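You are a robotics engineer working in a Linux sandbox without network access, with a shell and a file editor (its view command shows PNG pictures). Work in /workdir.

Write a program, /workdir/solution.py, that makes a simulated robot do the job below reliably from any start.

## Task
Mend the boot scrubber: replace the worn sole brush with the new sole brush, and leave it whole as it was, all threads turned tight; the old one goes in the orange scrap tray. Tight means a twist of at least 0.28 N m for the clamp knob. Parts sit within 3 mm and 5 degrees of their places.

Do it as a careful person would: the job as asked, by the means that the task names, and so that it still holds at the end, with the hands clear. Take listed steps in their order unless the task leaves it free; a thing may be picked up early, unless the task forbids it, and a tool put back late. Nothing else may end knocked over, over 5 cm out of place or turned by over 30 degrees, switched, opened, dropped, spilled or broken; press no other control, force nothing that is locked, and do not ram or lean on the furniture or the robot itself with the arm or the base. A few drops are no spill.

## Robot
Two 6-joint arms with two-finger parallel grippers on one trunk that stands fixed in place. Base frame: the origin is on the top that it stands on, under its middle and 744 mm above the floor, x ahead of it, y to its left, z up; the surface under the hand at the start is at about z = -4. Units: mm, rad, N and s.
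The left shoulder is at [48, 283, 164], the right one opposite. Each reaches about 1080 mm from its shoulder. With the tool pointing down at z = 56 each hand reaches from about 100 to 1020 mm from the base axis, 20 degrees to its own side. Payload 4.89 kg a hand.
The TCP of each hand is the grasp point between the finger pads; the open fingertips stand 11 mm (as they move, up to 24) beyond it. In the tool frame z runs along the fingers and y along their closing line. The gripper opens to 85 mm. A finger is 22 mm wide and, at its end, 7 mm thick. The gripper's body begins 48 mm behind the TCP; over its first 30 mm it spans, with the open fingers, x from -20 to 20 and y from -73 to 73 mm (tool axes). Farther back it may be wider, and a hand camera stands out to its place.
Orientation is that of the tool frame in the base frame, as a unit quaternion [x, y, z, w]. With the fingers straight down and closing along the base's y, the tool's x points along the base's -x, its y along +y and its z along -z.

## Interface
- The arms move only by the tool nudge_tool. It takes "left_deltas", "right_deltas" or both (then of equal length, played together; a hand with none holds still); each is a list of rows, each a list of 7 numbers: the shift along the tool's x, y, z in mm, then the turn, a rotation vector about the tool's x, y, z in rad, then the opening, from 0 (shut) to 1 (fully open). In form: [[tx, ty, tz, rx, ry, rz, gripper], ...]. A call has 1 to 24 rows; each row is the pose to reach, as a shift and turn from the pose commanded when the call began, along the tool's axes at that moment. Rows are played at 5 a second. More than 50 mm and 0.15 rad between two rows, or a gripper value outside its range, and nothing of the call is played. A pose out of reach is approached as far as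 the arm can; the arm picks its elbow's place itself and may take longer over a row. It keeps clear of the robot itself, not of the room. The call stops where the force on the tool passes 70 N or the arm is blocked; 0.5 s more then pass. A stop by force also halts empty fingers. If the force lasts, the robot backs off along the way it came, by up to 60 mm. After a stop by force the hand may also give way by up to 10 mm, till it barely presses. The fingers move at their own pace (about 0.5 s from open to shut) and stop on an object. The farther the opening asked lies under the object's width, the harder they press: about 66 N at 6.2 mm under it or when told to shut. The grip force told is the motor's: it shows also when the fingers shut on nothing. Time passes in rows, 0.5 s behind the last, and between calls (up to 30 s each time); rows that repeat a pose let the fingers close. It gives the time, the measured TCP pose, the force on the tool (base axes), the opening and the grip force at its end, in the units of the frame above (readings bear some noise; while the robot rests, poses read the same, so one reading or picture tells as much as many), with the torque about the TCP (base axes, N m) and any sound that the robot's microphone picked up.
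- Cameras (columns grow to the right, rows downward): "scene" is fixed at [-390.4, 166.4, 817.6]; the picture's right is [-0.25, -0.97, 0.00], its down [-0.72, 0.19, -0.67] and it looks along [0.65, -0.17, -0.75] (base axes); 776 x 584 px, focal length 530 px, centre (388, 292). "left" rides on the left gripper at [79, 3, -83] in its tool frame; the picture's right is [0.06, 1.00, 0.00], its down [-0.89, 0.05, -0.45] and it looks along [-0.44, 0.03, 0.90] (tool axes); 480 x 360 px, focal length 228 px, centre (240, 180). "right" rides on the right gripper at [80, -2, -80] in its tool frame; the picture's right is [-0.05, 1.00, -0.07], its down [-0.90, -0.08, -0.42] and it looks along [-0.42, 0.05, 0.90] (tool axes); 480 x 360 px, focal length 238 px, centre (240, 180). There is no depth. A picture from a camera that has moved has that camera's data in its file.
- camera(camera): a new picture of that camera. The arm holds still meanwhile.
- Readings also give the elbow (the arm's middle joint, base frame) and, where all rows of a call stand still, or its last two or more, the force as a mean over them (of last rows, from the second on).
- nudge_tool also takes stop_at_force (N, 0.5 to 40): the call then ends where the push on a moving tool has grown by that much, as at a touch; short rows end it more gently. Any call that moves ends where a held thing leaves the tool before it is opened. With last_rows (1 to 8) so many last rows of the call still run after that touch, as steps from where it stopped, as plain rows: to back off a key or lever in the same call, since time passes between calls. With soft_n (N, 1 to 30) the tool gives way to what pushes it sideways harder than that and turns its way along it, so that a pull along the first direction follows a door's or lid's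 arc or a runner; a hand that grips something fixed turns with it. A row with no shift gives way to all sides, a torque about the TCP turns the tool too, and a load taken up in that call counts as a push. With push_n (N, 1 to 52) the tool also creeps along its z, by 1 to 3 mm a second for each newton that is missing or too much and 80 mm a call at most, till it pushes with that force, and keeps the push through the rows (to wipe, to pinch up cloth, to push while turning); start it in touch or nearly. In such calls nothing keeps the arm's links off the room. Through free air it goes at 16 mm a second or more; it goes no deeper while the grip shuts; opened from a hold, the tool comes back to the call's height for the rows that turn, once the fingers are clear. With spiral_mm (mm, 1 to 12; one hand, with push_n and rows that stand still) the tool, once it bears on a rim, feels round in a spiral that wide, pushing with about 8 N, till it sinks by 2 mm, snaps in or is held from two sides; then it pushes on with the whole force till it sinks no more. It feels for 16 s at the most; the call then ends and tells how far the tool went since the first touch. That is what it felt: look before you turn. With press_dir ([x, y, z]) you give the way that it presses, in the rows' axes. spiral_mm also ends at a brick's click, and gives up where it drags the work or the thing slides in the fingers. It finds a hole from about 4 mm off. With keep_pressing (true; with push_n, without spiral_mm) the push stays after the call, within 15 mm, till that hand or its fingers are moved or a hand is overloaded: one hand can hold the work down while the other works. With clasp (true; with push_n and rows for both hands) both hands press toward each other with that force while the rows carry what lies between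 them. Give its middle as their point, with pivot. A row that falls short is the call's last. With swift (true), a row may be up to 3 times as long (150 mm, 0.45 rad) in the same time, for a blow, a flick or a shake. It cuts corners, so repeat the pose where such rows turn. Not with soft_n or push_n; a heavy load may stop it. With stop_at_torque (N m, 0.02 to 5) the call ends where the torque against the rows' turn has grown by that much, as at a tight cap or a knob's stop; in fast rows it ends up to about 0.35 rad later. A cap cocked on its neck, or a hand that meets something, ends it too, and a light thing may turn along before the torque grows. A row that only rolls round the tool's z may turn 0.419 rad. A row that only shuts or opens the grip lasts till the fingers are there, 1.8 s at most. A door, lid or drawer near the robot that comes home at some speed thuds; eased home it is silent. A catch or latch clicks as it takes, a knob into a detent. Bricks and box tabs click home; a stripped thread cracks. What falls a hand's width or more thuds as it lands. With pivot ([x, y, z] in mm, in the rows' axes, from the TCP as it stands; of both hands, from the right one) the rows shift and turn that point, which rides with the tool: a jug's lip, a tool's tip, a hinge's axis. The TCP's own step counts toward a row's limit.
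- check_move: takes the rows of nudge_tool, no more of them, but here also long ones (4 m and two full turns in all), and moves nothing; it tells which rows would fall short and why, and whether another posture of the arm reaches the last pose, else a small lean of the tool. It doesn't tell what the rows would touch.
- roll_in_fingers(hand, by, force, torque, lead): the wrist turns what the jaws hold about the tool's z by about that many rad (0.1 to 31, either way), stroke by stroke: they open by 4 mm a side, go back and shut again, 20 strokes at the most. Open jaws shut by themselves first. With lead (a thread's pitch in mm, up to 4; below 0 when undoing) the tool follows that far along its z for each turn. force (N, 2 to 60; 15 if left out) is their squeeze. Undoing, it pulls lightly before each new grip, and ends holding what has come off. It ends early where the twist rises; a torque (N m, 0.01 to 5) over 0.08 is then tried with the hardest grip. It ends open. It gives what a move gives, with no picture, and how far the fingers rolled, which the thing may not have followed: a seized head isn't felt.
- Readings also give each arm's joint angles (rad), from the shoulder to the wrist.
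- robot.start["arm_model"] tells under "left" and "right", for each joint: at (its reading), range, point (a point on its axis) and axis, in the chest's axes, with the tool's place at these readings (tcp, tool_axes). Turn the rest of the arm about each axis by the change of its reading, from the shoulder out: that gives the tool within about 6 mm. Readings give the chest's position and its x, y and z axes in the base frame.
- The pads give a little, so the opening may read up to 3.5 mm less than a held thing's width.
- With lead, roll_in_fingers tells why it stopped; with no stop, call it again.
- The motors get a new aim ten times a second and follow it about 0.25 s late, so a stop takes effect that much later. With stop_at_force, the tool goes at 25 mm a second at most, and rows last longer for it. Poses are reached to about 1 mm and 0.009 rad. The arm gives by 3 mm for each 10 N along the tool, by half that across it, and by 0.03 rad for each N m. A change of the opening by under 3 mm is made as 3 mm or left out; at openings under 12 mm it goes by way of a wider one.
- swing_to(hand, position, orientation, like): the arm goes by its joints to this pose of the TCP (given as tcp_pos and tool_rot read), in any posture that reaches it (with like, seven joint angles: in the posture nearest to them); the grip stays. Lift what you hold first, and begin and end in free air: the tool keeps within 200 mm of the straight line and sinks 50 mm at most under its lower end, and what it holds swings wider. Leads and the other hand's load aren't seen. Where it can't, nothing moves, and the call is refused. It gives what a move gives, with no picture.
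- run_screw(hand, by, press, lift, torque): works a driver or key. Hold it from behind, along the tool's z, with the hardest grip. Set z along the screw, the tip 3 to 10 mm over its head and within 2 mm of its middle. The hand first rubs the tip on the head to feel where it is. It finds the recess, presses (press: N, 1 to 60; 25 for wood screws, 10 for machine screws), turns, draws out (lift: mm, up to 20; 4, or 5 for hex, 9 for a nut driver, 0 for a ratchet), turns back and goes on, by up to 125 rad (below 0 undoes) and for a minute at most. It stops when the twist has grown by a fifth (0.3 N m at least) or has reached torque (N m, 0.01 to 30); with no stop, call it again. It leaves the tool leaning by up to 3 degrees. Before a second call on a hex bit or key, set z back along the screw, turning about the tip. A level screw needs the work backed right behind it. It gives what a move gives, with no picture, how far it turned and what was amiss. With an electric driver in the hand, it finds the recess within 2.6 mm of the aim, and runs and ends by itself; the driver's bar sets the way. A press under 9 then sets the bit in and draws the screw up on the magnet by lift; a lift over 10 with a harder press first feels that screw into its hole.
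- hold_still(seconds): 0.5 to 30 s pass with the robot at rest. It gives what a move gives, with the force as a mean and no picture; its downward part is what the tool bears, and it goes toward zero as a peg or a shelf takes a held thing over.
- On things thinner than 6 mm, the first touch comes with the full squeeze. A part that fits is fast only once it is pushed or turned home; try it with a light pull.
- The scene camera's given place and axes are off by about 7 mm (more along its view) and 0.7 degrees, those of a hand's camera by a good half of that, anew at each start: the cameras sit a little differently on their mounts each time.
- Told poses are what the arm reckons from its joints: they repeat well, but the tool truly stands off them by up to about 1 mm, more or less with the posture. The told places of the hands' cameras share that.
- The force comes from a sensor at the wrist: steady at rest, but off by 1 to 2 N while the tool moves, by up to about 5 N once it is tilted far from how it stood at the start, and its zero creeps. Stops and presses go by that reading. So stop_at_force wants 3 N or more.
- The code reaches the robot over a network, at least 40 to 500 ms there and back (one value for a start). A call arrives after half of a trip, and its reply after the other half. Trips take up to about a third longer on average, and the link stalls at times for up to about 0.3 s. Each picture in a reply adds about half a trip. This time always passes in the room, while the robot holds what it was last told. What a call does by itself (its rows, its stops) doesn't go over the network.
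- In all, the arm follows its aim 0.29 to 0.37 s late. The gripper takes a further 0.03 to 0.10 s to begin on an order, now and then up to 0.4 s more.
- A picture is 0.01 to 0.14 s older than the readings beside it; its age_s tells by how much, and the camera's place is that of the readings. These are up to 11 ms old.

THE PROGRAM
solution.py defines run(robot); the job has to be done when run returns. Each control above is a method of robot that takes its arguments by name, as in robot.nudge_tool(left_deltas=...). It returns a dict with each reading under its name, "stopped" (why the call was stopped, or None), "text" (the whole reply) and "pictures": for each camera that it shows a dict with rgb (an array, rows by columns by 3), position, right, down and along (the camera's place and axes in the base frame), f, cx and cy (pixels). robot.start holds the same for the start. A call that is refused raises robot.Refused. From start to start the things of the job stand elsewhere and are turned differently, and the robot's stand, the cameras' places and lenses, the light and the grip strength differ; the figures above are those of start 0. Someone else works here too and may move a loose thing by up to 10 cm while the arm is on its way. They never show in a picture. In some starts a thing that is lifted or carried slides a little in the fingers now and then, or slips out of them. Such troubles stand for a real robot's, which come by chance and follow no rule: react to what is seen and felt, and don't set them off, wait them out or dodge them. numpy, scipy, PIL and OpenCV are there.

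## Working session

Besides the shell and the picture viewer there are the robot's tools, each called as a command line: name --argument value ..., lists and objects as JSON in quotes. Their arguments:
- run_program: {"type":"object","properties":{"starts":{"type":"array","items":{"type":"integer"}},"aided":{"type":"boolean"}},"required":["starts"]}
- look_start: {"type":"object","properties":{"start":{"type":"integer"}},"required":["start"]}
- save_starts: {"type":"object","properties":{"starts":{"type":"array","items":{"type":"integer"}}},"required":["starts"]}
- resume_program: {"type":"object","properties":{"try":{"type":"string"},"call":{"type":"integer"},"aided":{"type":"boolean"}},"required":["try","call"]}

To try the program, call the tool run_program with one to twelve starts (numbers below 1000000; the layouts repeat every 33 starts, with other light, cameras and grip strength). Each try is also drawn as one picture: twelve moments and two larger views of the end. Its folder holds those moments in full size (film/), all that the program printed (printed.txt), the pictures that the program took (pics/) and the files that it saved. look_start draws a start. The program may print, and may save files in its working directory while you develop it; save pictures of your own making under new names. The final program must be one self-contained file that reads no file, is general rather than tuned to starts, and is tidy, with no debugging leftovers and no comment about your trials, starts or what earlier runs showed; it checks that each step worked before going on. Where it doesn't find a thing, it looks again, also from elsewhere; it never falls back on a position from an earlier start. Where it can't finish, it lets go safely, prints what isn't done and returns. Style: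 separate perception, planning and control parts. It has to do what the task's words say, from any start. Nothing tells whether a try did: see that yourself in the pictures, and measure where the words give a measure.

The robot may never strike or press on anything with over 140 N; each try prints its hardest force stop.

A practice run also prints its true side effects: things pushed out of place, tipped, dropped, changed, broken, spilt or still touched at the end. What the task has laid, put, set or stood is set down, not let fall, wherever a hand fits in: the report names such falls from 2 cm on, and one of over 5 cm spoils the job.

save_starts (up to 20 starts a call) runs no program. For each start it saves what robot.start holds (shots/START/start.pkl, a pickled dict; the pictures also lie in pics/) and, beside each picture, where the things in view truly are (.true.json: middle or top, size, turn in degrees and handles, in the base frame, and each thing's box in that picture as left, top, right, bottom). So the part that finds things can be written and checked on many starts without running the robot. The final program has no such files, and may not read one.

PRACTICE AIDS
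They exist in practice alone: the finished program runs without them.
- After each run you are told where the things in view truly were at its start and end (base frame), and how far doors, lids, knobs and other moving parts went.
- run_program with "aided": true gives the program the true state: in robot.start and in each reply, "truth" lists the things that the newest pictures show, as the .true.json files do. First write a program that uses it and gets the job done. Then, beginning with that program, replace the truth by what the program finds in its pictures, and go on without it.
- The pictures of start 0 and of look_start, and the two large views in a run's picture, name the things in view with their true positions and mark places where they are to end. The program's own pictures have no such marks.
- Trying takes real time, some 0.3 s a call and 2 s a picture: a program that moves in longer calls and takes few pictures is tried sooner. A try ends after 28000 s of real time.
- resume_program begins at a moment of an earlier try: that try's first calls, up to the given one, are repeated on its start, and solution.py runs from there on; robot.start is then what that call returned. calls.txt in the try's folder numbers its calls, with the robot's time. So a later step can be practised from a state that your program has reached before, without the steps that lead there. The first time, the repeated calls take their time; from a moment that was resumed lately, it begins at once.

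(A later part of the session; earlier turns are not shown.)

```bash
cd /workdir && ls && wc -l src/*.py dev/*.py
```

```text
dev
pics
runs
shots
solution.py
src
src_027
start0
view
   190 src/a_geometry.py
   103 src/b_parts.py
   263 src/c_perception.py
   148 src/c_search.py
   158 src/c_tracking.py
   107 src/d_kinematics.py
   328 src/d_planner.py
   128 src/e_arm.py
   105 src/f_skills.py
   272 src/g_job.py
     5 dev/build.py
    41 dev/calib.py
    21 dev/crop.py
   129 dev/data.py
    58 dev/debug.py
    13 dev/e1.py
    13 dev/e2.py
    19 dev/e3.py
    23 dev/e4.py
    30 dev/e5.py
    15 dev/e6.py
    37 dev/e7.py
     9 dev/ed.py
    49 dev/lib0.py
     7 dev/list.py
    10 dev/mont.py
    10 dev/ov.py
    42 dev/sim.py
     4 dev/smoke.py
     8 dev/t1.py
    16 dev/t10.py
     8 dev/t11.py
     9 dev/t12.py
    16 dev/t13.py
    25 dev/t2.py
    16 dev/t3.py
    21 dev/t4.py
    15 dev/t5.py
    22 dev/t6.py
    23 dev/t7.py
    12 dev/t8.py
    13 dev/t9.py
    32 dev/t_col.py
    21 dev/t_col2.py
    24 dev/t_kin.py
    15 dev/t_start.py
     3 dev/x_survey.py
    24 dev/x_torque.py
  2660 total
```

```bash
cd /workdir && cat src/a_geometry.py src/b_parts.py
```

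```text
"""Mend the boot scrubber: swap its worn sole brush for the new one.

The file has four parts: geometry (shapes of the parts), perception (what the
hand cameras show), planning (reach, clearance, grasps, parking) and control
(moves, skills and the job).  Units are mm, rad and N; poses are 4 x 4 matrices.
"""
import itertools
from contextlib import contextmanager
from dataclasses import dataclass, field, replace
from functools import cached_property

import cv2
import numpy as np
from numpy.linalg import inv as inverse
from scipy import ndimage
from scipy.spatial.transform import Rotation

# =============================================================================
# Geometry
# =============================================================================

SIDES = ("left", "right")
X, Y, Z = np.eye(3)
FULL_OPENING = 85.0


class Trouble(Exception):
    """A step did not work out."""


def pose(position=(0, 0, 0), rotation=None):
    result = np.eye(4)
    result[:3, 3] = position
    if rotation is not None:
        result[:3, :3] = rotation
    return result


def turn(vector):
    return Rotation.from_rotvec(vector).as_matrix()


def flat_pose(x, y, z, yaw):
    return pose((x, y, z), turn(yaw * Z))


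def pointing_down(yaw, pitch=0.0):
    """Tool axes with the fingers down; a positive pitch brings the camera over them."""
    return turn(yaw * Z) @ np.diag([-1.0, 1.0, -1.0]) @ turn(pitch * Y)


def apply(frame, points):
    return np.asarray(points, float) @ frame[:3, :3].T + frame[:3, 3]


def shifted(frame, offset):
    return pose(frame[:3, 3] + offset, frame[:3, :3])


def yaw_of(frame):
    return float(np.arctan2(frame[1, 0], frame[0, 0]))


def tilt_of(frame):
    return float(np.arccos(np.clip(frame[2, 2], -1, 1)))


def step_between(first, second):
    """Shift and rotation vector from one pose to another, in the first one's axes."""
    step = inverse(first) @ second
    return step[:3, 3], Rotation.from_matrix(step[:3, :3]).as_rotvec()


def gap_between(first, second):
    """Distance and angle between two poses."""
    return tuple(float(np.linalg.norm(part)) for part in step_between(first, second))


def coincide(first, second, tolerance=5.0):
    """Whether two poses put the points within 100 mm of them in about the same places."""
    return np.dot(gap_between(first, second), (1, 100)) < tolerance


def straight_line(first, second, stride, twist=0.13):
    """Evenly spaced poses after the first up to the second."""
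    shift, spin = step_between(first, second)
    count = int(max(1, np.ceil(np.linalg.norm(shift) / stride), np.ceil(np.linalg.norm(spin) / twist)))
    return [first @ pose(shift * k / count, turn(spin * k / count)) for k in range(1, count + 1)]


def unit(vectors):
    return vectors / np.maximum(np.linalg.norm(vectors, axis=-1, keepdims=True), 1e-9)


def wrapped(angle, period=2 * np.pi):
    return (angle + period / 2) % period - period / 2


def grid(xs, ys, z):
    return np.stack(np.meshgrid(xs, ys, [float(z)], indexing="ij"), -1)[:, :, 0]


def fingertip_reach(opening):
    """How far the fingertips stand beyond the TCP: they swing outward as they shut."""
    return np.sqrt(57.0 ** 2 - (opening / 2 - 6.2) ** 2) - 33.0


@dataclass
class Solid:
    """A box or, if round, a cylinder about its own z."""
    frame: np.ndarray
    half: np.ndarray
    colour: str = "table"
    round: bool = False

    def placed(self, frame, scale=1.0):
        return replace(self, frame=frame @ pose(self.frame[:3, 3] * scale, self.frame[:3, :3]), half=self.half * scale)

    def local(self, points):
        return (points - self.frame[:3, 3]) @ self.frame[:3, :3]

    def lattice(self, spacing):
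        """Points spread over the surface."""
        axes = [np.linspace(-1, 1, int(np.ceil(2 * h / spacing)) + 1 + self.round) for h in self.half]
        points = np.stack(np.meshgrid(*axes), -1).reshape(-1, 3)
        points = points[np.abs(points).max(1) > 0.999]
        if self.round:
            points[:, :2] /= np.maximum(np.linalg.norm(points[:, :2], axis=1, keepdims=True), 1)
        return apply(self.frame, points * self.half)

    def distance(self, points):
        local = self.local(points)
        excess = np.abs(local) - self.half
        if self.round:
            excess = np.stack([np.hypot(local[..., 0], local[..., 1]) - self.half[0], excess[..., 2]], -1)
        return np.linalg.norm(np.maximum(excess, 0), axis=-1) + np.minimum(excess.max(-1), 0)

    def entry(self, eye, rays):
        """How far along each ray from the eye the solid begins; infinite where the ray misses it."""
        origin, rays = self.local(eye), rays @ self.frame[:3, :3] + 1e-12
        low, high = (-self.half - origin) / rays, (self.half - origin) / rays
        enter, leave = np.minimum(low, high).max(-1), np.maximum(low, high).min(-1)
        if self.round:
            speed = (rays[..., :2] ** 2).sum(-1)
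            middle = -(rays[..., :2] @ origin[:2]) / speed
            chord = np.sqrt(np.maximum(middle ** 2 - (origin[:2] @ origin[:2] - self.half[0] ** 2) / speed, 0))
            enter, leave = np.maximum(enter, middle - chord), np.minimum(leave, middle + chord)
        return np.where((enter < leave) & (enter > 0), enter, np.inf)

    def edges(self, eye, spacing):
        """Points along the edges and the outline as seen from the eye, and the way these run there."""
        points, ways = [], []

        def add_line(middle, axis):
            count = max(1, round(2 * self.half[axis] / spacing))
            way = np.eye(3)[axis]
            points.append(middle + np.outer((np.arange(count) + 0.5) / count * 2 - 1, way * self.half[axis]))
            ways.append(np.tile(way, (count, 1)))

        if self.round:
            radius, (x, y, _) = self.half[0], self.local(eye)
            angles = np.linspace(0, 2 * np.pi, max(8, round(2 * np.pi * radius / spacing)), endpoint=False)
            ring = np.outer(np.cos(angles), X) + np.outer(np.sin(angles), Y)
            for sign in (-1, 1):
                points.append(radius * ring + sign * self.half[2] * Z)
                ways.append(np.cross(Z, ring))
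                if np.hypot(x, y) > radius:
                    angle = np.arctan2(y, x) + sign * np.arccos(radius / np.hypot(x, y))
                    add_line(radius * (np.cos(angle) * X + np.sin(angle) * Y), 2)
        else:
            for axis, first, second in itertools.product(range(3), (-1, 1), (-1, 1)):
                add_line(np.roll([0, first, second], axis) * self.half, axis)
        return apply(self.frame, np.concatenate(points)), np.concatenate(ways) @ self.frame[:3, :3].T


def box(colour, xs, ys, zs):
    """A box from its spans; a single number is a span to both sides."""
    spans = np.array([(-span, span) if np.isscalar(span) else span for span in (xs, ys, zs)], float)
    return Solid(pose(spans.mean(1)), np.abs(spans[:, 1] - spans[:, 0]) / 2, colour)


def cylinder(colour, x, y, radius, zs):
    return replace(box(colour, (x - radius, x + radius), (y - radius, y + radius), zs), round=True)


def mirrored(solids, axis):
    """The solids together with their mirror images."""
    return solids + [replace(solid, frame=pose(solid.frame[:3, 3] * (1 - 2 * axis))) for solid in solids]


def gripper_solids(opening):
    """The fingers, their links and the gripper's body, in the tool frame."""
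    tip, half = fingertip_reach(opening), opening / 2
    return mirrored([box("black", 11, (half, half + 1), (tip - 39, tip - 2)),
                     box("robot", 11, (half + 1, half + 7.5), (tip - 39, tip - 3)),
                     box("robot", 7, (half + 7, half + 13.5), (tip - 45, tip - 5)),
                     box("robot", 19, (half - 1, half + 19), (-80, tip - 43)),
                     box("robot", 13, (half + 18, half / 2 + 51), (-95, tip - 52)),
                     box("robot", 33, (0, 42), (-140, -66))], Y)


# The things at their nominal size, each with its origin at its foot.
STUD_X, STUD_TOP, THREAD_LENGTH = 105.0, 127.5, 7.0
POCKET_FLOOR, FRAME_SEAT, BLOCK_SEAT, KNOB_SEAT = 12.0, 26.5, 29.5, 109.5
SHAPES = {
    "base": [box("green", 145, 78, (0, POCKET_FLOOR))] + mirrored(
        mirrored([box("green", (50, 86), (27, 62), (POCKET_FLOOR, FRAME_SEAT))], Y)
        + [box("green", (86, 122), 62, (POCKET_FLOOR, FRAME_SEAT)),
           cylinder("steel", STUD_X, 0, 4, (FRAME_SEAT, STUD_TOP))], X),
    "worn brush": [box("worn", 85, 25.7, (0, 14.3)), box("bristle", 64, 23, (14.3, 31))],
    "new brush": [box("wood", 85, 26, (0, 14.3)), box("red", 61, 18.5, (14.3, 38))],
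    "frame": [box("steel", 65, (-70.2, -67), (3, 34))] + mirrored([box("steel", 68, (24.6, 70.2), (0, 3))], Y) + mirrored(
        [box("steel", (68, 128), 70.2, (0, 3)), box("steel", (125, 128), 61, (3, 23)),
         cylinder("black", STUD_X, 0, 4.3, (-0.05, 3.05))], X),
    "side brush": [box("wood", 19, 60, (0, 80)), box("bristle", (19, 54.5), 53.5, (30, 62)),
                   cylinder("black", 0, 0, 4.2, (-0.05, 80.05))],
    "knob": [cylinder("grey", 0, 0, 16.4, (9, 24)), cylinder("brass", 0, 0, 12, (0, 9)),
             cylinder("black", 0, 0, 3.7, (-0.05, 24.05))]
    + [cylinder("grey", 13.4 * np.cos(angle), 13.4 * np.sin(angle), 6, (9, 24)) for angle in np.arange(6) * np.pi / 3],
    "tray": [box("orange", 52, 111.5, (0, 4))]
    + mirrored([box("orange", (50, 55), 111, (26, 36)), box("orange", (50, 52), 111.5, (3, 26))], X)
    + mirrored([box("orange", 50, (109.5, 116), (26, 36)), box("orange", 52, (109.5, 111.5), (3, 26))], Y),
    "leaflet": [box("steel", 210, (0, 2), (0, 306)).placed(pose(rotation=turn(-np.pi / 6 * X))),
                box("steel", 210, (0, 193), (0, 2))],
    "mast": [cylinder("robot", 0, 0, 55, (-10, 45)), cylinder("robot", 0, 0, 44, (45, 86)),
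             box("robot", (-132, 74), 27, (86, 105)),
             cylinder("robot", 0, 0, 22, (0, 900)).placed(pose((-4, 0, 104), turn(-0.24 * Y)))]
    + mirrored([box("robot", (-46, 166), (314, 526), (-14, -12))], Y),
    "fingers": gripper_solids(FULL_OPENING),
}
SYMMETRY = {"knob": 6, "worn brush": 2, "new brush": 2, "tray": 2}

# What sits where on the base, from the bottom up.
SEATS = [("worn brush", flat_pose(0, 0, POCKET_FLOOR, 0)), ("frame", flat_pose(0, 0, FRAME_SEAT, 0)),
         ("side brush", flat_pose(-STUD_X, 0, BLOCK_SEAT, 0)), ("side brush", flat_pose(STUD_X, 0, BLOCK_SEAT, np.pi)),
         ("knob", flat_pose(-STUD_X, 0, KNOB_SEAT, 0)), ("knob", flat_pose(STUD_X, 0, KNOB_SEAT, 0))]
SHAPES["scrubber"] = SHAPES["base"][:1] + [solid.placed(seat) for kind, seat in SEATS for solid in SHAPES[kind]
                                           if solid.half[:2].max() > 15]


@dataclass(eq=False)
class Thing:
    kind: str
    frame: np.ndarray
    scale: float = 1.0
    seat: np.ndarray = None
    stretch: float = 0.0

    def solids(self):
        return [solid.placed(self.frame, self.scale * (1 + self.stretch * Y)) for solid in SHAPES[self.kind]]

    def gaps(self, spheres, enough=30.0):
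        """The gap to each sphere; gaps that are wide enough are not worked out."""
        solids, gaps = self.solids(), np.full(spheres.shape[:-1], enough)
        radius = max(np.linalg.norm(solid.frame[:3, 3] - self.frame[:3, 3]) + np.linalg.norm(solid.half) for solid in solids)
        near = np.linalg.norm(spheres[..., :3] - self.frame[:3, 3], axis=-1) - spheres[..., 3] < radius + enough
        if near.any():
            gaps[near] = np.min([solid.distance(spheres[near][:, :3]) for solid in solids], 0) - spheres[near][:, 3]
        return np.minimum(gaps, enough)

    def points(self, spacing):
        return np.concatenate([solid.lattice(spacing) for solid in self.solids()])

    def hull_points(self):
        return np.concatenate([solid.lattice(18) for solid in self.solids() if solid.half[:2].max() > 10])

    @property
    def middle(self):
        corners = self.at(np.eye(4)).points(1e3)
        return apply(self.frame, (corners.min(0) + corners.max(0)) / 2)

    def at(self, frame):
        return replace(self, frame=frame)

    def alike(self):
        """The poses in which the thing looks and fits as it does now."""
        count = SYMMETRY.get(self.kind, 1)
        return [self.frame @ flat_pose(0, 0, 0, 2 * np.pi * k / count) for k in range(count)]

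    def like(self, frame):
        """Of those poses, the one that is turned most like this frame."""
        return min(self.alike(), key=lambda own: gap_between(own, frame)[1])

    def turned(self, yaw):
        """The thing turned about the vertical through its middle."""
        return self.at(flat_pose(*self.middle, yaw) @ shifted(self.frame, -self.middle))

    def laid(self, spot, rotation):
        """The thing with these axes, resting on the spot."""
        loose = self.at(pose(rotation=rotation))
        return self.at(pose(spot - np.append(loose.middle[:2], loose.points(1e3)[:, 2].min()), rotation))
```

```bash
cd /workdir && cat src/c_perception.py src/c_search.py
```

```text
# =============================================================================
# Perception
# =============================================================================

# Each colour against the table's, as logarithms of brightness, red over green
# and green over blue: first the usual values, then how widely they vary.
COLOURS = {
    "table": ((-0.05, 0.0, 0.0), (0.22, 0.018, 0.018)),
    "steel": ((0.05, -0.042, -0.105), (0.24, 0.025, 0.038)),
    "grey": ((-0.85, -0.05, -0.1), (0.3, 0.04, 0.055)),
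    "black": ((-1.6, 0.0, -0.03), (0.4, 0.05, 0.06)),
    "worn": ((-0.9, 0.03, 0.03), (0.25, 0.035, 0.045)),
    "green": ((-0.95, -0.22, -0.03), (0.3, 0.055, 0.04)),
    "orange": ((-0.4, 0.5, 0.48), (0.27, 0.11, 0.15)),
    "red": ((-1.5, 0.52, 0.08), (0.45, 0.2, 0.12)),
    "wood": ((-0.22, 0.13, 0.21), (0.28, 0.045, 0.06)),
}
COLOUR_INDEX = {name: index for index, name in enumerate(COLOURS)}
COLOUR_INDEX.update(bristle=COLOUR_INDEX["black"], robot=COLOUR_INDEX["black"], brass=COLOUR_INDEX["wood"])
DARK = np.isin(list(COLOURS), ("grey", "black", "worn"))
KINSHIP = np.float32(np.maximum(np.eye(len(COLOURS)), 0.7 * np.outer(DARK, DARK)))
SHARPNESS = {"bristle": 0.03, "red": 0.03, "brass": 0.03, "robot": 0.0}
TONES = np.array([[1 / 3, 1 / 3, 1 / 3], [1, -1, 0], [0, 1, -1]], np.float32)


def colour_shares(image, table_colour):
    """For every colour, how likely each pixel is to show it.  The light can make one dark colour look like another."""
    smooth = cv2.GaussianBlur(image, (0, 0), 0.9)
    logs, burnt = np.log(smooth / table_colour + 0.06).astype(np.float32), smooth > 249
    odds = []
    for usual, spread in COLOURS.values():
        excess = logs - np.linalg.solve(TONES, np.float32(usual))
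        excess = np.where(burnt, np.maximum.reduce(cv2.split(excess))[..., None], excess)
        misfit = cv2.transform(excess, TONES / np.float32(spread)[:, None])
        odds.append((1 + np.einsum("ijk,ijk->ij", misfit, misfit) / 6) ** -4.5 / np.float32(np.prod(spread)))
    odds = np.array(odds)
    return np.tensordot(KINSHIP, odds / (odds.sum(0) + 1.0), 1)


def blocked(eye, rays, spheres, reach=np.inf):
    """Which of the rays from the eye meet one of the spheres within the reach."""
    offsets = spheres[:, :3] - eye
    room = (offsets ** 2).sum(1) - spheres[:, 3] ** 2
    along = rays @ offsets[room > 0].T
    return ((along > np.sqrt(room[room > 0])) & (along < np.asarray(reach)[..., None])).any(-1)


def cast(solids, eye, rays):
    """How far each ray gets, and the index of the solid that it meets (-1 for none)."""
    entries = np.array([np.full(rays.shape[:-1], 1e9)] + [solid.entry(eye, rays) for solid in solids])
    return entries.min(0), entries.argmin(0) - 1


@dataclass(eq=False)
class Lens:
    """What has been learnt about a hand camera: the table's colour in it, and its error of place."""
    table_colour: np.ndarray = field(default_factory=lambda: np.full(3, 200.0))
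    error: np.ndarray = field(default_factory=lambda: np.zeros(6))

    def learn_table(self, views):
        """Take the commonest bright tint on the ground before the robot for the table's."""
        ground = grid(np.arange(80, 480, 6), np.arange(-400, 400, 6), 0)
        pixels = np.concatenate([view.read(view.blurred, view.project(ground))[view.sees(ground)] for view in views])
        pixels = pixels[(pixels.min(1) > 100) & (pixels.max(1) < 250)]
        if len(pixels) < 100:
            raise Trouble("a hand camera does not show the table")
        tints = np.log(pixels) @ TONES[1:].T
        counts, *bins = np.histogram2d(*tints.T, bins=100, range=[(-0.5, 0.5)] * 2)
        peak = np.unravel_index(ndimage.gaussian_filter(counts, 1).argmax(), counts.shape)
        commonest = [edges[index] + 0.005 for edges, index in zip(bins, peak)]
        self.table_colour = np.median(pixels[np.linalg.norm(tints - commonest, axis=1) < 0.025], 0)

    def exposed(self, pixels):
        """The table's colour at the exposure that these pixels have."""
        offsets = np.log((pixels + 1) / self.table_colour) @ TONES[1:].T
        table = (np.linalg.norm(offsets, axis=1) < 0.025) & (pixels.max(1) > 125)
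        if table.mean() < 0.03:
            return self.table_colour
        return self.table_colour * np.percentile(pixels[table].mean(1), 55) / self.table_colour.mean()


class View:
    """One picture of a hand camera, with the robot's own body masked out."""

    def __init__(self, picture, lens, tool, opening, body):
        axes = np.column_stack([picture[name] for name in ("right", "down", "along")])
        self.told = pose(picture["position"], Rotation.from_matrix(axes).as_matrix())
        self.focal, self.centre = picture["f"], np.array([picture["cx"], picture["cy"]]) - 0.5
        self.lens, self.tool, self.opening = lens, tool, opening
        self.image = np.asarray(picture["rgb"], np.float32)
        self.blurred = cv2.blur(self.image, (5, 5))
        rows, columns = self.image.shape[:2]
        rays = self.rays(np.stack(np.meshgrid(np.arange(1, columns, 3), np.arange(1, rows, 3)), -1))
        gripper = [replace(solid, half=solid.half + 2).placed(tool) for solid in gripper_solids(opening)]
        clear = ~blocked(self.eye, rays, body) & (cast(gripper, self.eye, rays)[1] < 0)
        self.clear = np.pad(cv2.resize(np.float32(clear), (columns, rows))[2:-2, 2:-2] > 0.9, 2)

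    @cached_property
    def shares(self):
        return colour_shares(self.image, self.lens.exposed(self.blurred[::3, ::3][self.clear[::3, ::3]]))

    @property
    def camera(self):
        return self.told @ pose(self.lens.error[:3], turn(self.lens.error[3:]))

    @property
    def eye(self):
        return self.camera[:3, 3]

    def project(self, points):
        local = apply(inverse(self.camera), points)
        return self.centre + self.focal * local[..., :2] / np.maximum(local[..., 2:], 1e-3)

    def rays(self, pixels):
        flat = (pixels - self.centre) / self.focal
        return unit(np.concatenate([flat, np.ones_like(flat[..., :1])], -1)) @ self.camera[:3, :3].T

    def read(self, layers, pixels, index=None):
        """The values at the nearest pixels of a map, or of the indexed ones among several."""
        columns = np.clip(pixels[..., 0] + 0.5, 0, self.clear.shape[1] - 1).astype(int)
        rows = np.clip(pixels[..., 1] + 0.5, 0, self.clear.shape[0] - 1).astype(int)
        return layers[rows, columns] if index is None else layers[index, rows, columns]

    def sees(self, points, solids=()):
        """Which points are in the picture, hidden neither by the robot nor by the solids."""
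        offsets = points - self.eye
        free = cast(solids, self.eye, unit(offsets))[0] > np.linalg.norm(offsets, axis=-1) - 0.6
        return free & self.read(self.clear, self.project(points))


class Outline:
    """The places in a view where a thing's colour should give way to another."""

    def __init__(self, view, thing, others, spacing=5.0):
        self.view, self.masked = view, thing.kind != "fingers"
        eye, own = view.eye, thing.solids()
        solids = own + [solid for other in others for solid in other.solids()]
        stride = spacing * np.linalg.norm(thing.frame[:3, 3] - eye) / view.focal
        edges = [solid.edges(eye, stride) for solid in own]
        points, ways = (np.concatenate(part) for part in zip(*edges))
        source = np.repeat(np.arange(len(own)), [len(edge[0]) for edge in edges])
        pixels = view.project(points)
        normals = unit(view.project(points + ways) - pixels)[:, ::-1] * [1, -1]
        reach, met = cast(solids, eye, view.rays(pixels + np.reshape([0, -0.7, 0.7], (3, 1, 1)) * normals))
        colours = np.array([COLOUR_INDEX[solid.colour] for solid in solids] + [COLOUR_INDEX["table"]])
        sharpness = np.array([SHARPNESS.get(solid.colour, 1.0) for solid in own])[source]
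        flipped = met[2] == source
        inner, outer = colours[source], colours[np.where(flipped, met[1], met[2])]
        keep = (flipped != (met[1] == source)) & (inner != outer) & (sharpness > 0)
        keep &= reach[0] > np.linalg.norm(points - eye, axis=1) - 0.6
        self.points, self.normals = points[keep], np.where(flipped[:, None], -normals, normals)[keep]
        self.inner, self.outer, self.sharpness = inner[keep], outer[keep], sharpness[keep]

    def contrast(self, pixels, gap):
        """How well the colours to both sides of the pixels agree (up to 1), and where they can be seen."""
        view, inside, outside = self.view, pixels - gap * self.normals, pixels + gap * self.normals
        seen = view.read(view.clear, inside) & view.read(view.clear, outside) | (not self.masked)
        inner, outer = (view.read(view.shares, inside, colour) - view.read(view.shares, outside, colour)
                        for colour in (self.inner, self.outer))
        return (0.7 * inner - 0.3 * outer) * seen, seen

    def measure(self, reach):
        """How many pixels out along its normal each edge really lies, and how much that counts."""
        steps = np.arange(-reach - 2, reach + 2.1, 0.5)
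        pixels = self.view.project(self.points) + steps[:, None, None] * self.normals
        along = self.normals[:, ::-1] * [1, -1]
        profile = sum(cv2.remap(self.view.image, np.float32(pixels + k * along), None, cv2.INTER_LINEAR)
                      for k in (-1.5, 0, 1.5)) / 3
        slope = np.linalg.norm(ndimage.gaussian_filter1d(profile, 1.0, axis=0, order=1), axis=-1)
        contrast = np.maximum(self.contrast(pixels, 2.0)[0], 0)
        best = (contrast * np.sqrt(slope) * np.exp(-0.3 * (steps[:, None] / reach) ** 2))[4:-4].argmax(0) + 4
        window, each = best + np.arange(-3, 4)[:, None], np.arange(len(best))
        peak = np.maximum(slope[window, each] - 0.5 * slope[window, each].max(0), 1e-6)
        return (steps[window] * peak).sum(0) / peak.sum(0), np.clip(2.5 * contrast[best, each] - 0.25, 0, 1)


def support(views, thing, others):
    """The share of a thing's visible outline that the views bear out, and how many samples say so."""
    borne = seen = 0
    for view in views:
        outline = Outline(view, thing, others)
        if len(outline.points):
            telling = np.maximum(outline.sharpness, 0.3) * (1 - KINSHIP[outline.inner, outline.outer])
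            visible = outline.contrast(view.project(outline.points), 2.0)[1] * telling
            borne, seen = borne + outline.measure(2)[1] @ visible, seen + visible.sum()
    return borne / max(seen, 1), seen


def merit(views, thing, others):
    """How strongly the views speak for a thing; not above zero if they don't."""
    share, count = support(views, thing, others)
    return (share - 0.5) * count - 6


@dataclass
class Freedom:
    """How far some things may be off, together: in shift, turn, size and stretch along y, about a pivot."""
    things: list
    pivot: np.ndarray
    shift: tuple
    spin: tuple
    size: float = 0.0
    stretch: float = 0.0

    def __post_init__(self):
        self.spread = np.array([*self.shift, *self.spin, self.size, self.stretch], float)
        self.change = np.zeros(8)

    def motion(self, points):
        """How the points move for each of the eight ways, per unit of its spread."""
        axes, arms = self.pivot[:3, :3].T, points - self.pivot[:3, 3]
        return np.stack([*(axis + 0 * arms for axis in axes), *(np.cross(axis, arms) for axis in axes),
                         arms, np.outer(arms @ axes[1], axes[1])], -1) * self.spread

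    def move(self, step):
        self.change += step
        shift, spin, (size, stretch) = np.split(step * self.spread, (3, 6))
        moved = self.pivot @ pose(shift, turn(spin))
        for thing in self.things:
            local = inverse(self.pivot) @ thing.frame
            thing.frame = moved @ shifted(local, local[:3, 3] * size)
            thing.scale, thing.stretch = thing.scale * (1 + size), thing.stretch + stretch
        self.pivot = moved


LENS_SPREAD = np.array([2.5, 2.5, 4.0, 0.006, 0.006, 0.006])


def refine(views, freedoms, others=(), reaches=(8, 5, 3, 2, 2), calibrate=False):
    """Move the things till their outlines lie on the edges in the views; if asked, correct the cameras too."""
    things = list(dict.fromkeys(thing for freedom in freedoms for thing in freedom.things))
    scenery = things + [other for other in others if other not in things]
    lenses = list(dict.fromkeys(view.lens for view in views)) if calibrate else []
    for reach in reaches:
        known = np.concatenate([freedom.change for freedom in freedoms] + [lens.error / LENS_SPREAD for lens in lenses])
        rows, offsets, weights = [np.zeros((0, len(known)))], [[]], [[]]
        for view in views:
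            fingers = [Thing("fingers", view.tool)] * (calibrate and view.opening > FULL_OPENING - 1)
            for thing in things + fingers:
                outline = Outline(view, thing, [other for other in scenery if other is not thing])
                if not len(outline.points):
                    continue
                local = apply(inverse(view.camera), outline.points)
                inward = -(outline.normals * local[:, :2]).sum(1) / local[:, 2]
                in_camera = view.focal / local[:, 2:] * np.column_stack([outline.normals, inward])
                in_base = in_camera @ view.camera[:3, :3].T
                rows.append(np.hstack(
                    [np.einsum("ni,nij->nj", in_base, f.motion(outline.points)) * (thing in f.things) for f in freedoms]
                    + [np.hstack([-in_camera, np.cross(in_camera, local)]) * LENS_SPREAD * (lens is view.lens) for lens in lenses]))
                offset, weight = outline.measure(reach)
                offsets.append(offset)
                weights.append(weight * outline.sharpness)
        rows, offsets, weights = np.concatenate(rows), np.concatenate(offsets), np.concatenate(weights)
        step = np.zeros(len(known))
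        for tolerance in np.geomspace(reach, reach / 4, 6):
            trust = weights / (1 + ((offsets - rows @ step) / tolerance) ** 2)
            step = np.linalg.solve(rows.T * trust @ rows + np.eye(len(known)), rows.T @ (trust * offsets) - known)
        for index, freedom in enumerate(freedoms):
            freedom.move(step[8 * index:8 * index + 8])
        for lens, part in zip(lenses, step[8 * len(freedoms):].reshape(-1, 6)):
            lens.error = lens.error + part * LENS_SPREAD


def sweep(views, thing, others, radius, step, yaws):
    """The best match among the thing's poses within the radius and at these turns."""
    steps = np.arange(-(radius // step), radius // step + 1) * step
    shifts = grid(steps, steps, 0).reshape(-1, 1, 3)
    best = (-np.inf, thing)
    for yaw in yaws:
        guess, scores = thing.turned(yaw), np.zeros(len(shifts))
        for view in views:
            outline = Outline(view, guess, others, spacing=7)
            gap = max(2.0, 0.9 * step * view.focal / np.linalg.norm(guess.frame[:3, 3] - view.eye))
            contrast, seen = outline.contrast(view.project(outline.points + shifts), gap)
            scores += (contrast - 0.15 * seen).sum(1)
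        scores = ndimage.gaussian_filter(scores.reshape(len(steps), -1), 0.6, mode="nearest").ravel()
        if scores.max() > best[0]:
            best = (scores.max(), guess.at(shifted(guess.frame, shifts[scores.argmax(), 0])))
    return best[1]


def fitted(views, thing, others, doubt=0, reaches=(10, 7, 5, 3, 2), rise=0, tilt=0):
    """A refitted copy of a thing, after its merit less the doubt.  It keeps its height and tilt unless these are left free."""
    guess, looks = replace(thing), LOOKS[thing.kind]
    pivot = flat_pose(*guess.middle[:2], guess.frame[2, 3], yaw_of(guess.frame))
    refine(views, [Freedom([guess], pivot, (20, 20, rise), (tilt, tilt, 0.2), looks.size, looks.stretch)], others, reaches)
    return merit(views, guess, others) - doubt, guess


def peaks_of(heat, points, count):
    peaks = (heat == ndimage.maximum_filter(heat, 7)) & (heat > max(0.01, 0.25 * heat.max()))
    return points[peaks][np.argsort(-heat[peaks])][:count]


def lumps(views, looks, foot, others):
    """Points over the surroundings of a foot point where all views show a colour that no known thing accounts for."""
    steps = np.arange(-160, 161, 8)
    points = foot + np.stack([grid(steps, steps, z) for z in np.arange(8, 150, 8)], 2)
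    colours = [COLOUR_INDEX[colour] for colour in looks.colours]
    solids = [solid for other in others for solid in other.solids()]
    akin = [replace(solid, half=solid.half + 4) for other in others for solid in other.solids()
            if other.kind in ("mast", "leaflet") or KINSHIP[COLOUR_INDEX[solid.colour], colours].any()]
    logs = np.zeros(points.shape[:-1])
    for view in views:
        telling = view.sees(points, solids) & (cast(akin, view.eye, unit(points - view.eye))[1] < 0)
        logs += np.log(np.where(telling, view.read(view.shares[colours].max(0), view.project(points)), 0.15) + 0.01)
    return peaks_of(ndimage.gaussian_filter(np.exp(logs / len(views)) - 0.15, looks.width / 12, mode="nearest"), points, 2)


class Ground:
    """A map of the table: where it is bare, and how far it reaches."""
    CELL = 5.0

    def __init__(self, views, height):
        self.height = height
        self.points = grid(np.arange(-350, 1000, self.CELL), np.arange(-950, 950, self.CELL), height)
        plain = np.zeros(self.points.shape[:2], bool)
        for view in views:
            table = (view.shares[COLOUR_INDEX["table"]] > 0.7) & (view.blurred.min(-1) < 248) & view.clear
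            plain |= view.read(ndimage.binary_erosion(table), view.project(self.points))
        patches, count = ndimage.label(ndimage.binary_opening(plain, iterations=2))
        ahead = (np.abs(self.points[..., 0] - 300) < 200) & (np.abs(self.points[..., 1]) < 350)
        self.bare = np.isin(patches, np.flatnonzero(np.bincount(patches[ahead], minlength=count + 1)[1:] > 100) + 1)
        self.fit_top()

    def fit_top(self):
        """Fit a rectangle round the bare parts; a wall is taken to stand at its far side."""
        if not self.bare.any():
            raise Trouble("the table was not found")
        hull = cv2.convexHull(np.float32(self.points[self.bare][:, :2]))[:, 0]
        sides = hull - np.roll(hull, 1, 0)
        yaws = np.radians(np.arange(-45, 45, 0.5))
        askew = wrapped(np.arctan2(sides[:, 1], sides[:, 0]) - yaws[:, None], np.pi / 2)
        axes = turn(Z * yaws[(np.exp(-(askew / 0.04) ** 2) @ np.linalg.norm(sides, axis=1)).argmax()])[:, :2]
        square = self.points @ axes
        low, high = square[self.bare].min(0), square[self.bare].max(0)
        self.top = ((square >= low) & (square <= high)).all(-1)
        self.backward, self.wall = axes[:, 0], high[0]

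    def cells(self, points):
        cells = np.rint((points[..., :2] - self.points[0, 0, :2]) / self.CELL).astype(np.int32)
        return tuple(np.moveaxis(np.clip(cells, 0, np.int32(self.bare.shape) - 1), -1, 0))

    def footprints(self, things):
        covered = np.zeros(self.bare.shape, np.uint8)
        for solid in (solid for thing in things for solid in thing.solids()):
            cv2.fillConvexPoly(covered, cv2.convexHull(np.column_stack(self.cells(solid.lattice(1e3))[::-1])), 1)
        return covered > 0

    def room(self, free):
        return ndimage.distance_transform_edt(free) * self.CELL

    def spots_coloured(self, views, colours, height, width, others):
        """Places on the table, best first, over which these colours show and no known thing explains them."""
        points = self.points[::2, ::2] + height * Z
        solids = [replace(solid, half=solid.half + 4) for other in others for solid in other.solids()]
        inside = ndimage.binary_dilation(self.top[::2, ::2], iterations=6)
        shares, count = np.zeros((len(colours), *inside.shape)), np.full(inside.shape, 0.3)
        for view in views:
            valid = inside & view.sees(points)
            valid[valid] = cast(solids, view.eye, unit(points[valid] - view.eye))[1] < 0
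            shares += [valid * view.read(view.shares, view.project(points), COLOUR_INDEX[colour]) for colour in colours]
            count += valid
        heat = ndimage.gaussian_filter(shares / count, (0, *[width / (2 * self.CELL)] * 2)).prod(0) ** (1 / len(colours))
        return peaks_of(heat, points - height * Z, 3)


@dataclass
class Looks:
    """How to tell a kind of thing from afar, how far its size is in doubt, and how it may have tipped over."""
    colours: tuple
    height: float
    width: float
    radius: float
    period: float
    turns: int
    size: float = 0.0
    stretch: float = 0.0
    tips: tuple = ()

    @property
    def yaws(self):
        return (np.arange(self.turns) / self.turns - 0.5) * self.period

    @property
    def step(self):
        return 2 + self.width / 7


LOOKS = {
    "leaflet": Looks(("steel", "steel", "green"), 130, 70, 220, 2 * np.pi, 48, 0.05),
    "scrubber": Looks(("black", "steel", "wood"), 60, 50, 110, 2 * np.pi, 36, 0.05),
    "tray": Looks(("orange",), 20, 40, 90, np.pi, 18, 0.04, 0.05),
    "new brush": Looks(("red",), 25, 25, 70, np.pi, 18, tips=(1.7 * X, -1.7 * X, np.pi * X, 0.3 * Y, -0.3 * Y)),
    "worn brush": Looks(("black", "worn"), 20, 25, 70, np.pi, 18, tips=(1.7 * X, -1.7 * X, np.pi * X, 0.3 * Y, -0.3 * Y)),
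    "frame": Looks(("steel",), 3, 40, 110, np.pi, 18, tips=(0.4 * X, -0.4 * X, 0.3 * Y, -0.3 * Y)),
    "side brush": Looks(("wood",), 40, 25, 45, 2 * np.pi, 30, tips=(0.7 * Y, *(np.pi / 2 * np.array([X, -X, Y, -Y, 2 * Y])))),
    "knob": Looks(("grey",), 18, 12, 25, np.pi / 3, 4, tips=(np.pi * X, *(turn(k * np.pi / 3 * Z) @ X * np.pi / 2 for k in range(6)))),
}

# How far a part can be shifted and turned from its seat while it is on the base.
PLAY = {
    "worn brush": ((0.5, 0.5, 0), (0, 0, 0.005)),
    "new brush": ((0.5, 0.5, 0), (0, 0, 0.005)),
    "frame": ((1, 1, 0), (0, 0, 0.01)),
    "side brush": ((1, 1, 0), (0, 0, 0.05)),
    "knob": ((0.3, 0.3, 2), (0, 0, 0.3)),
}
TABLE_HEIGHT = -4.0
```

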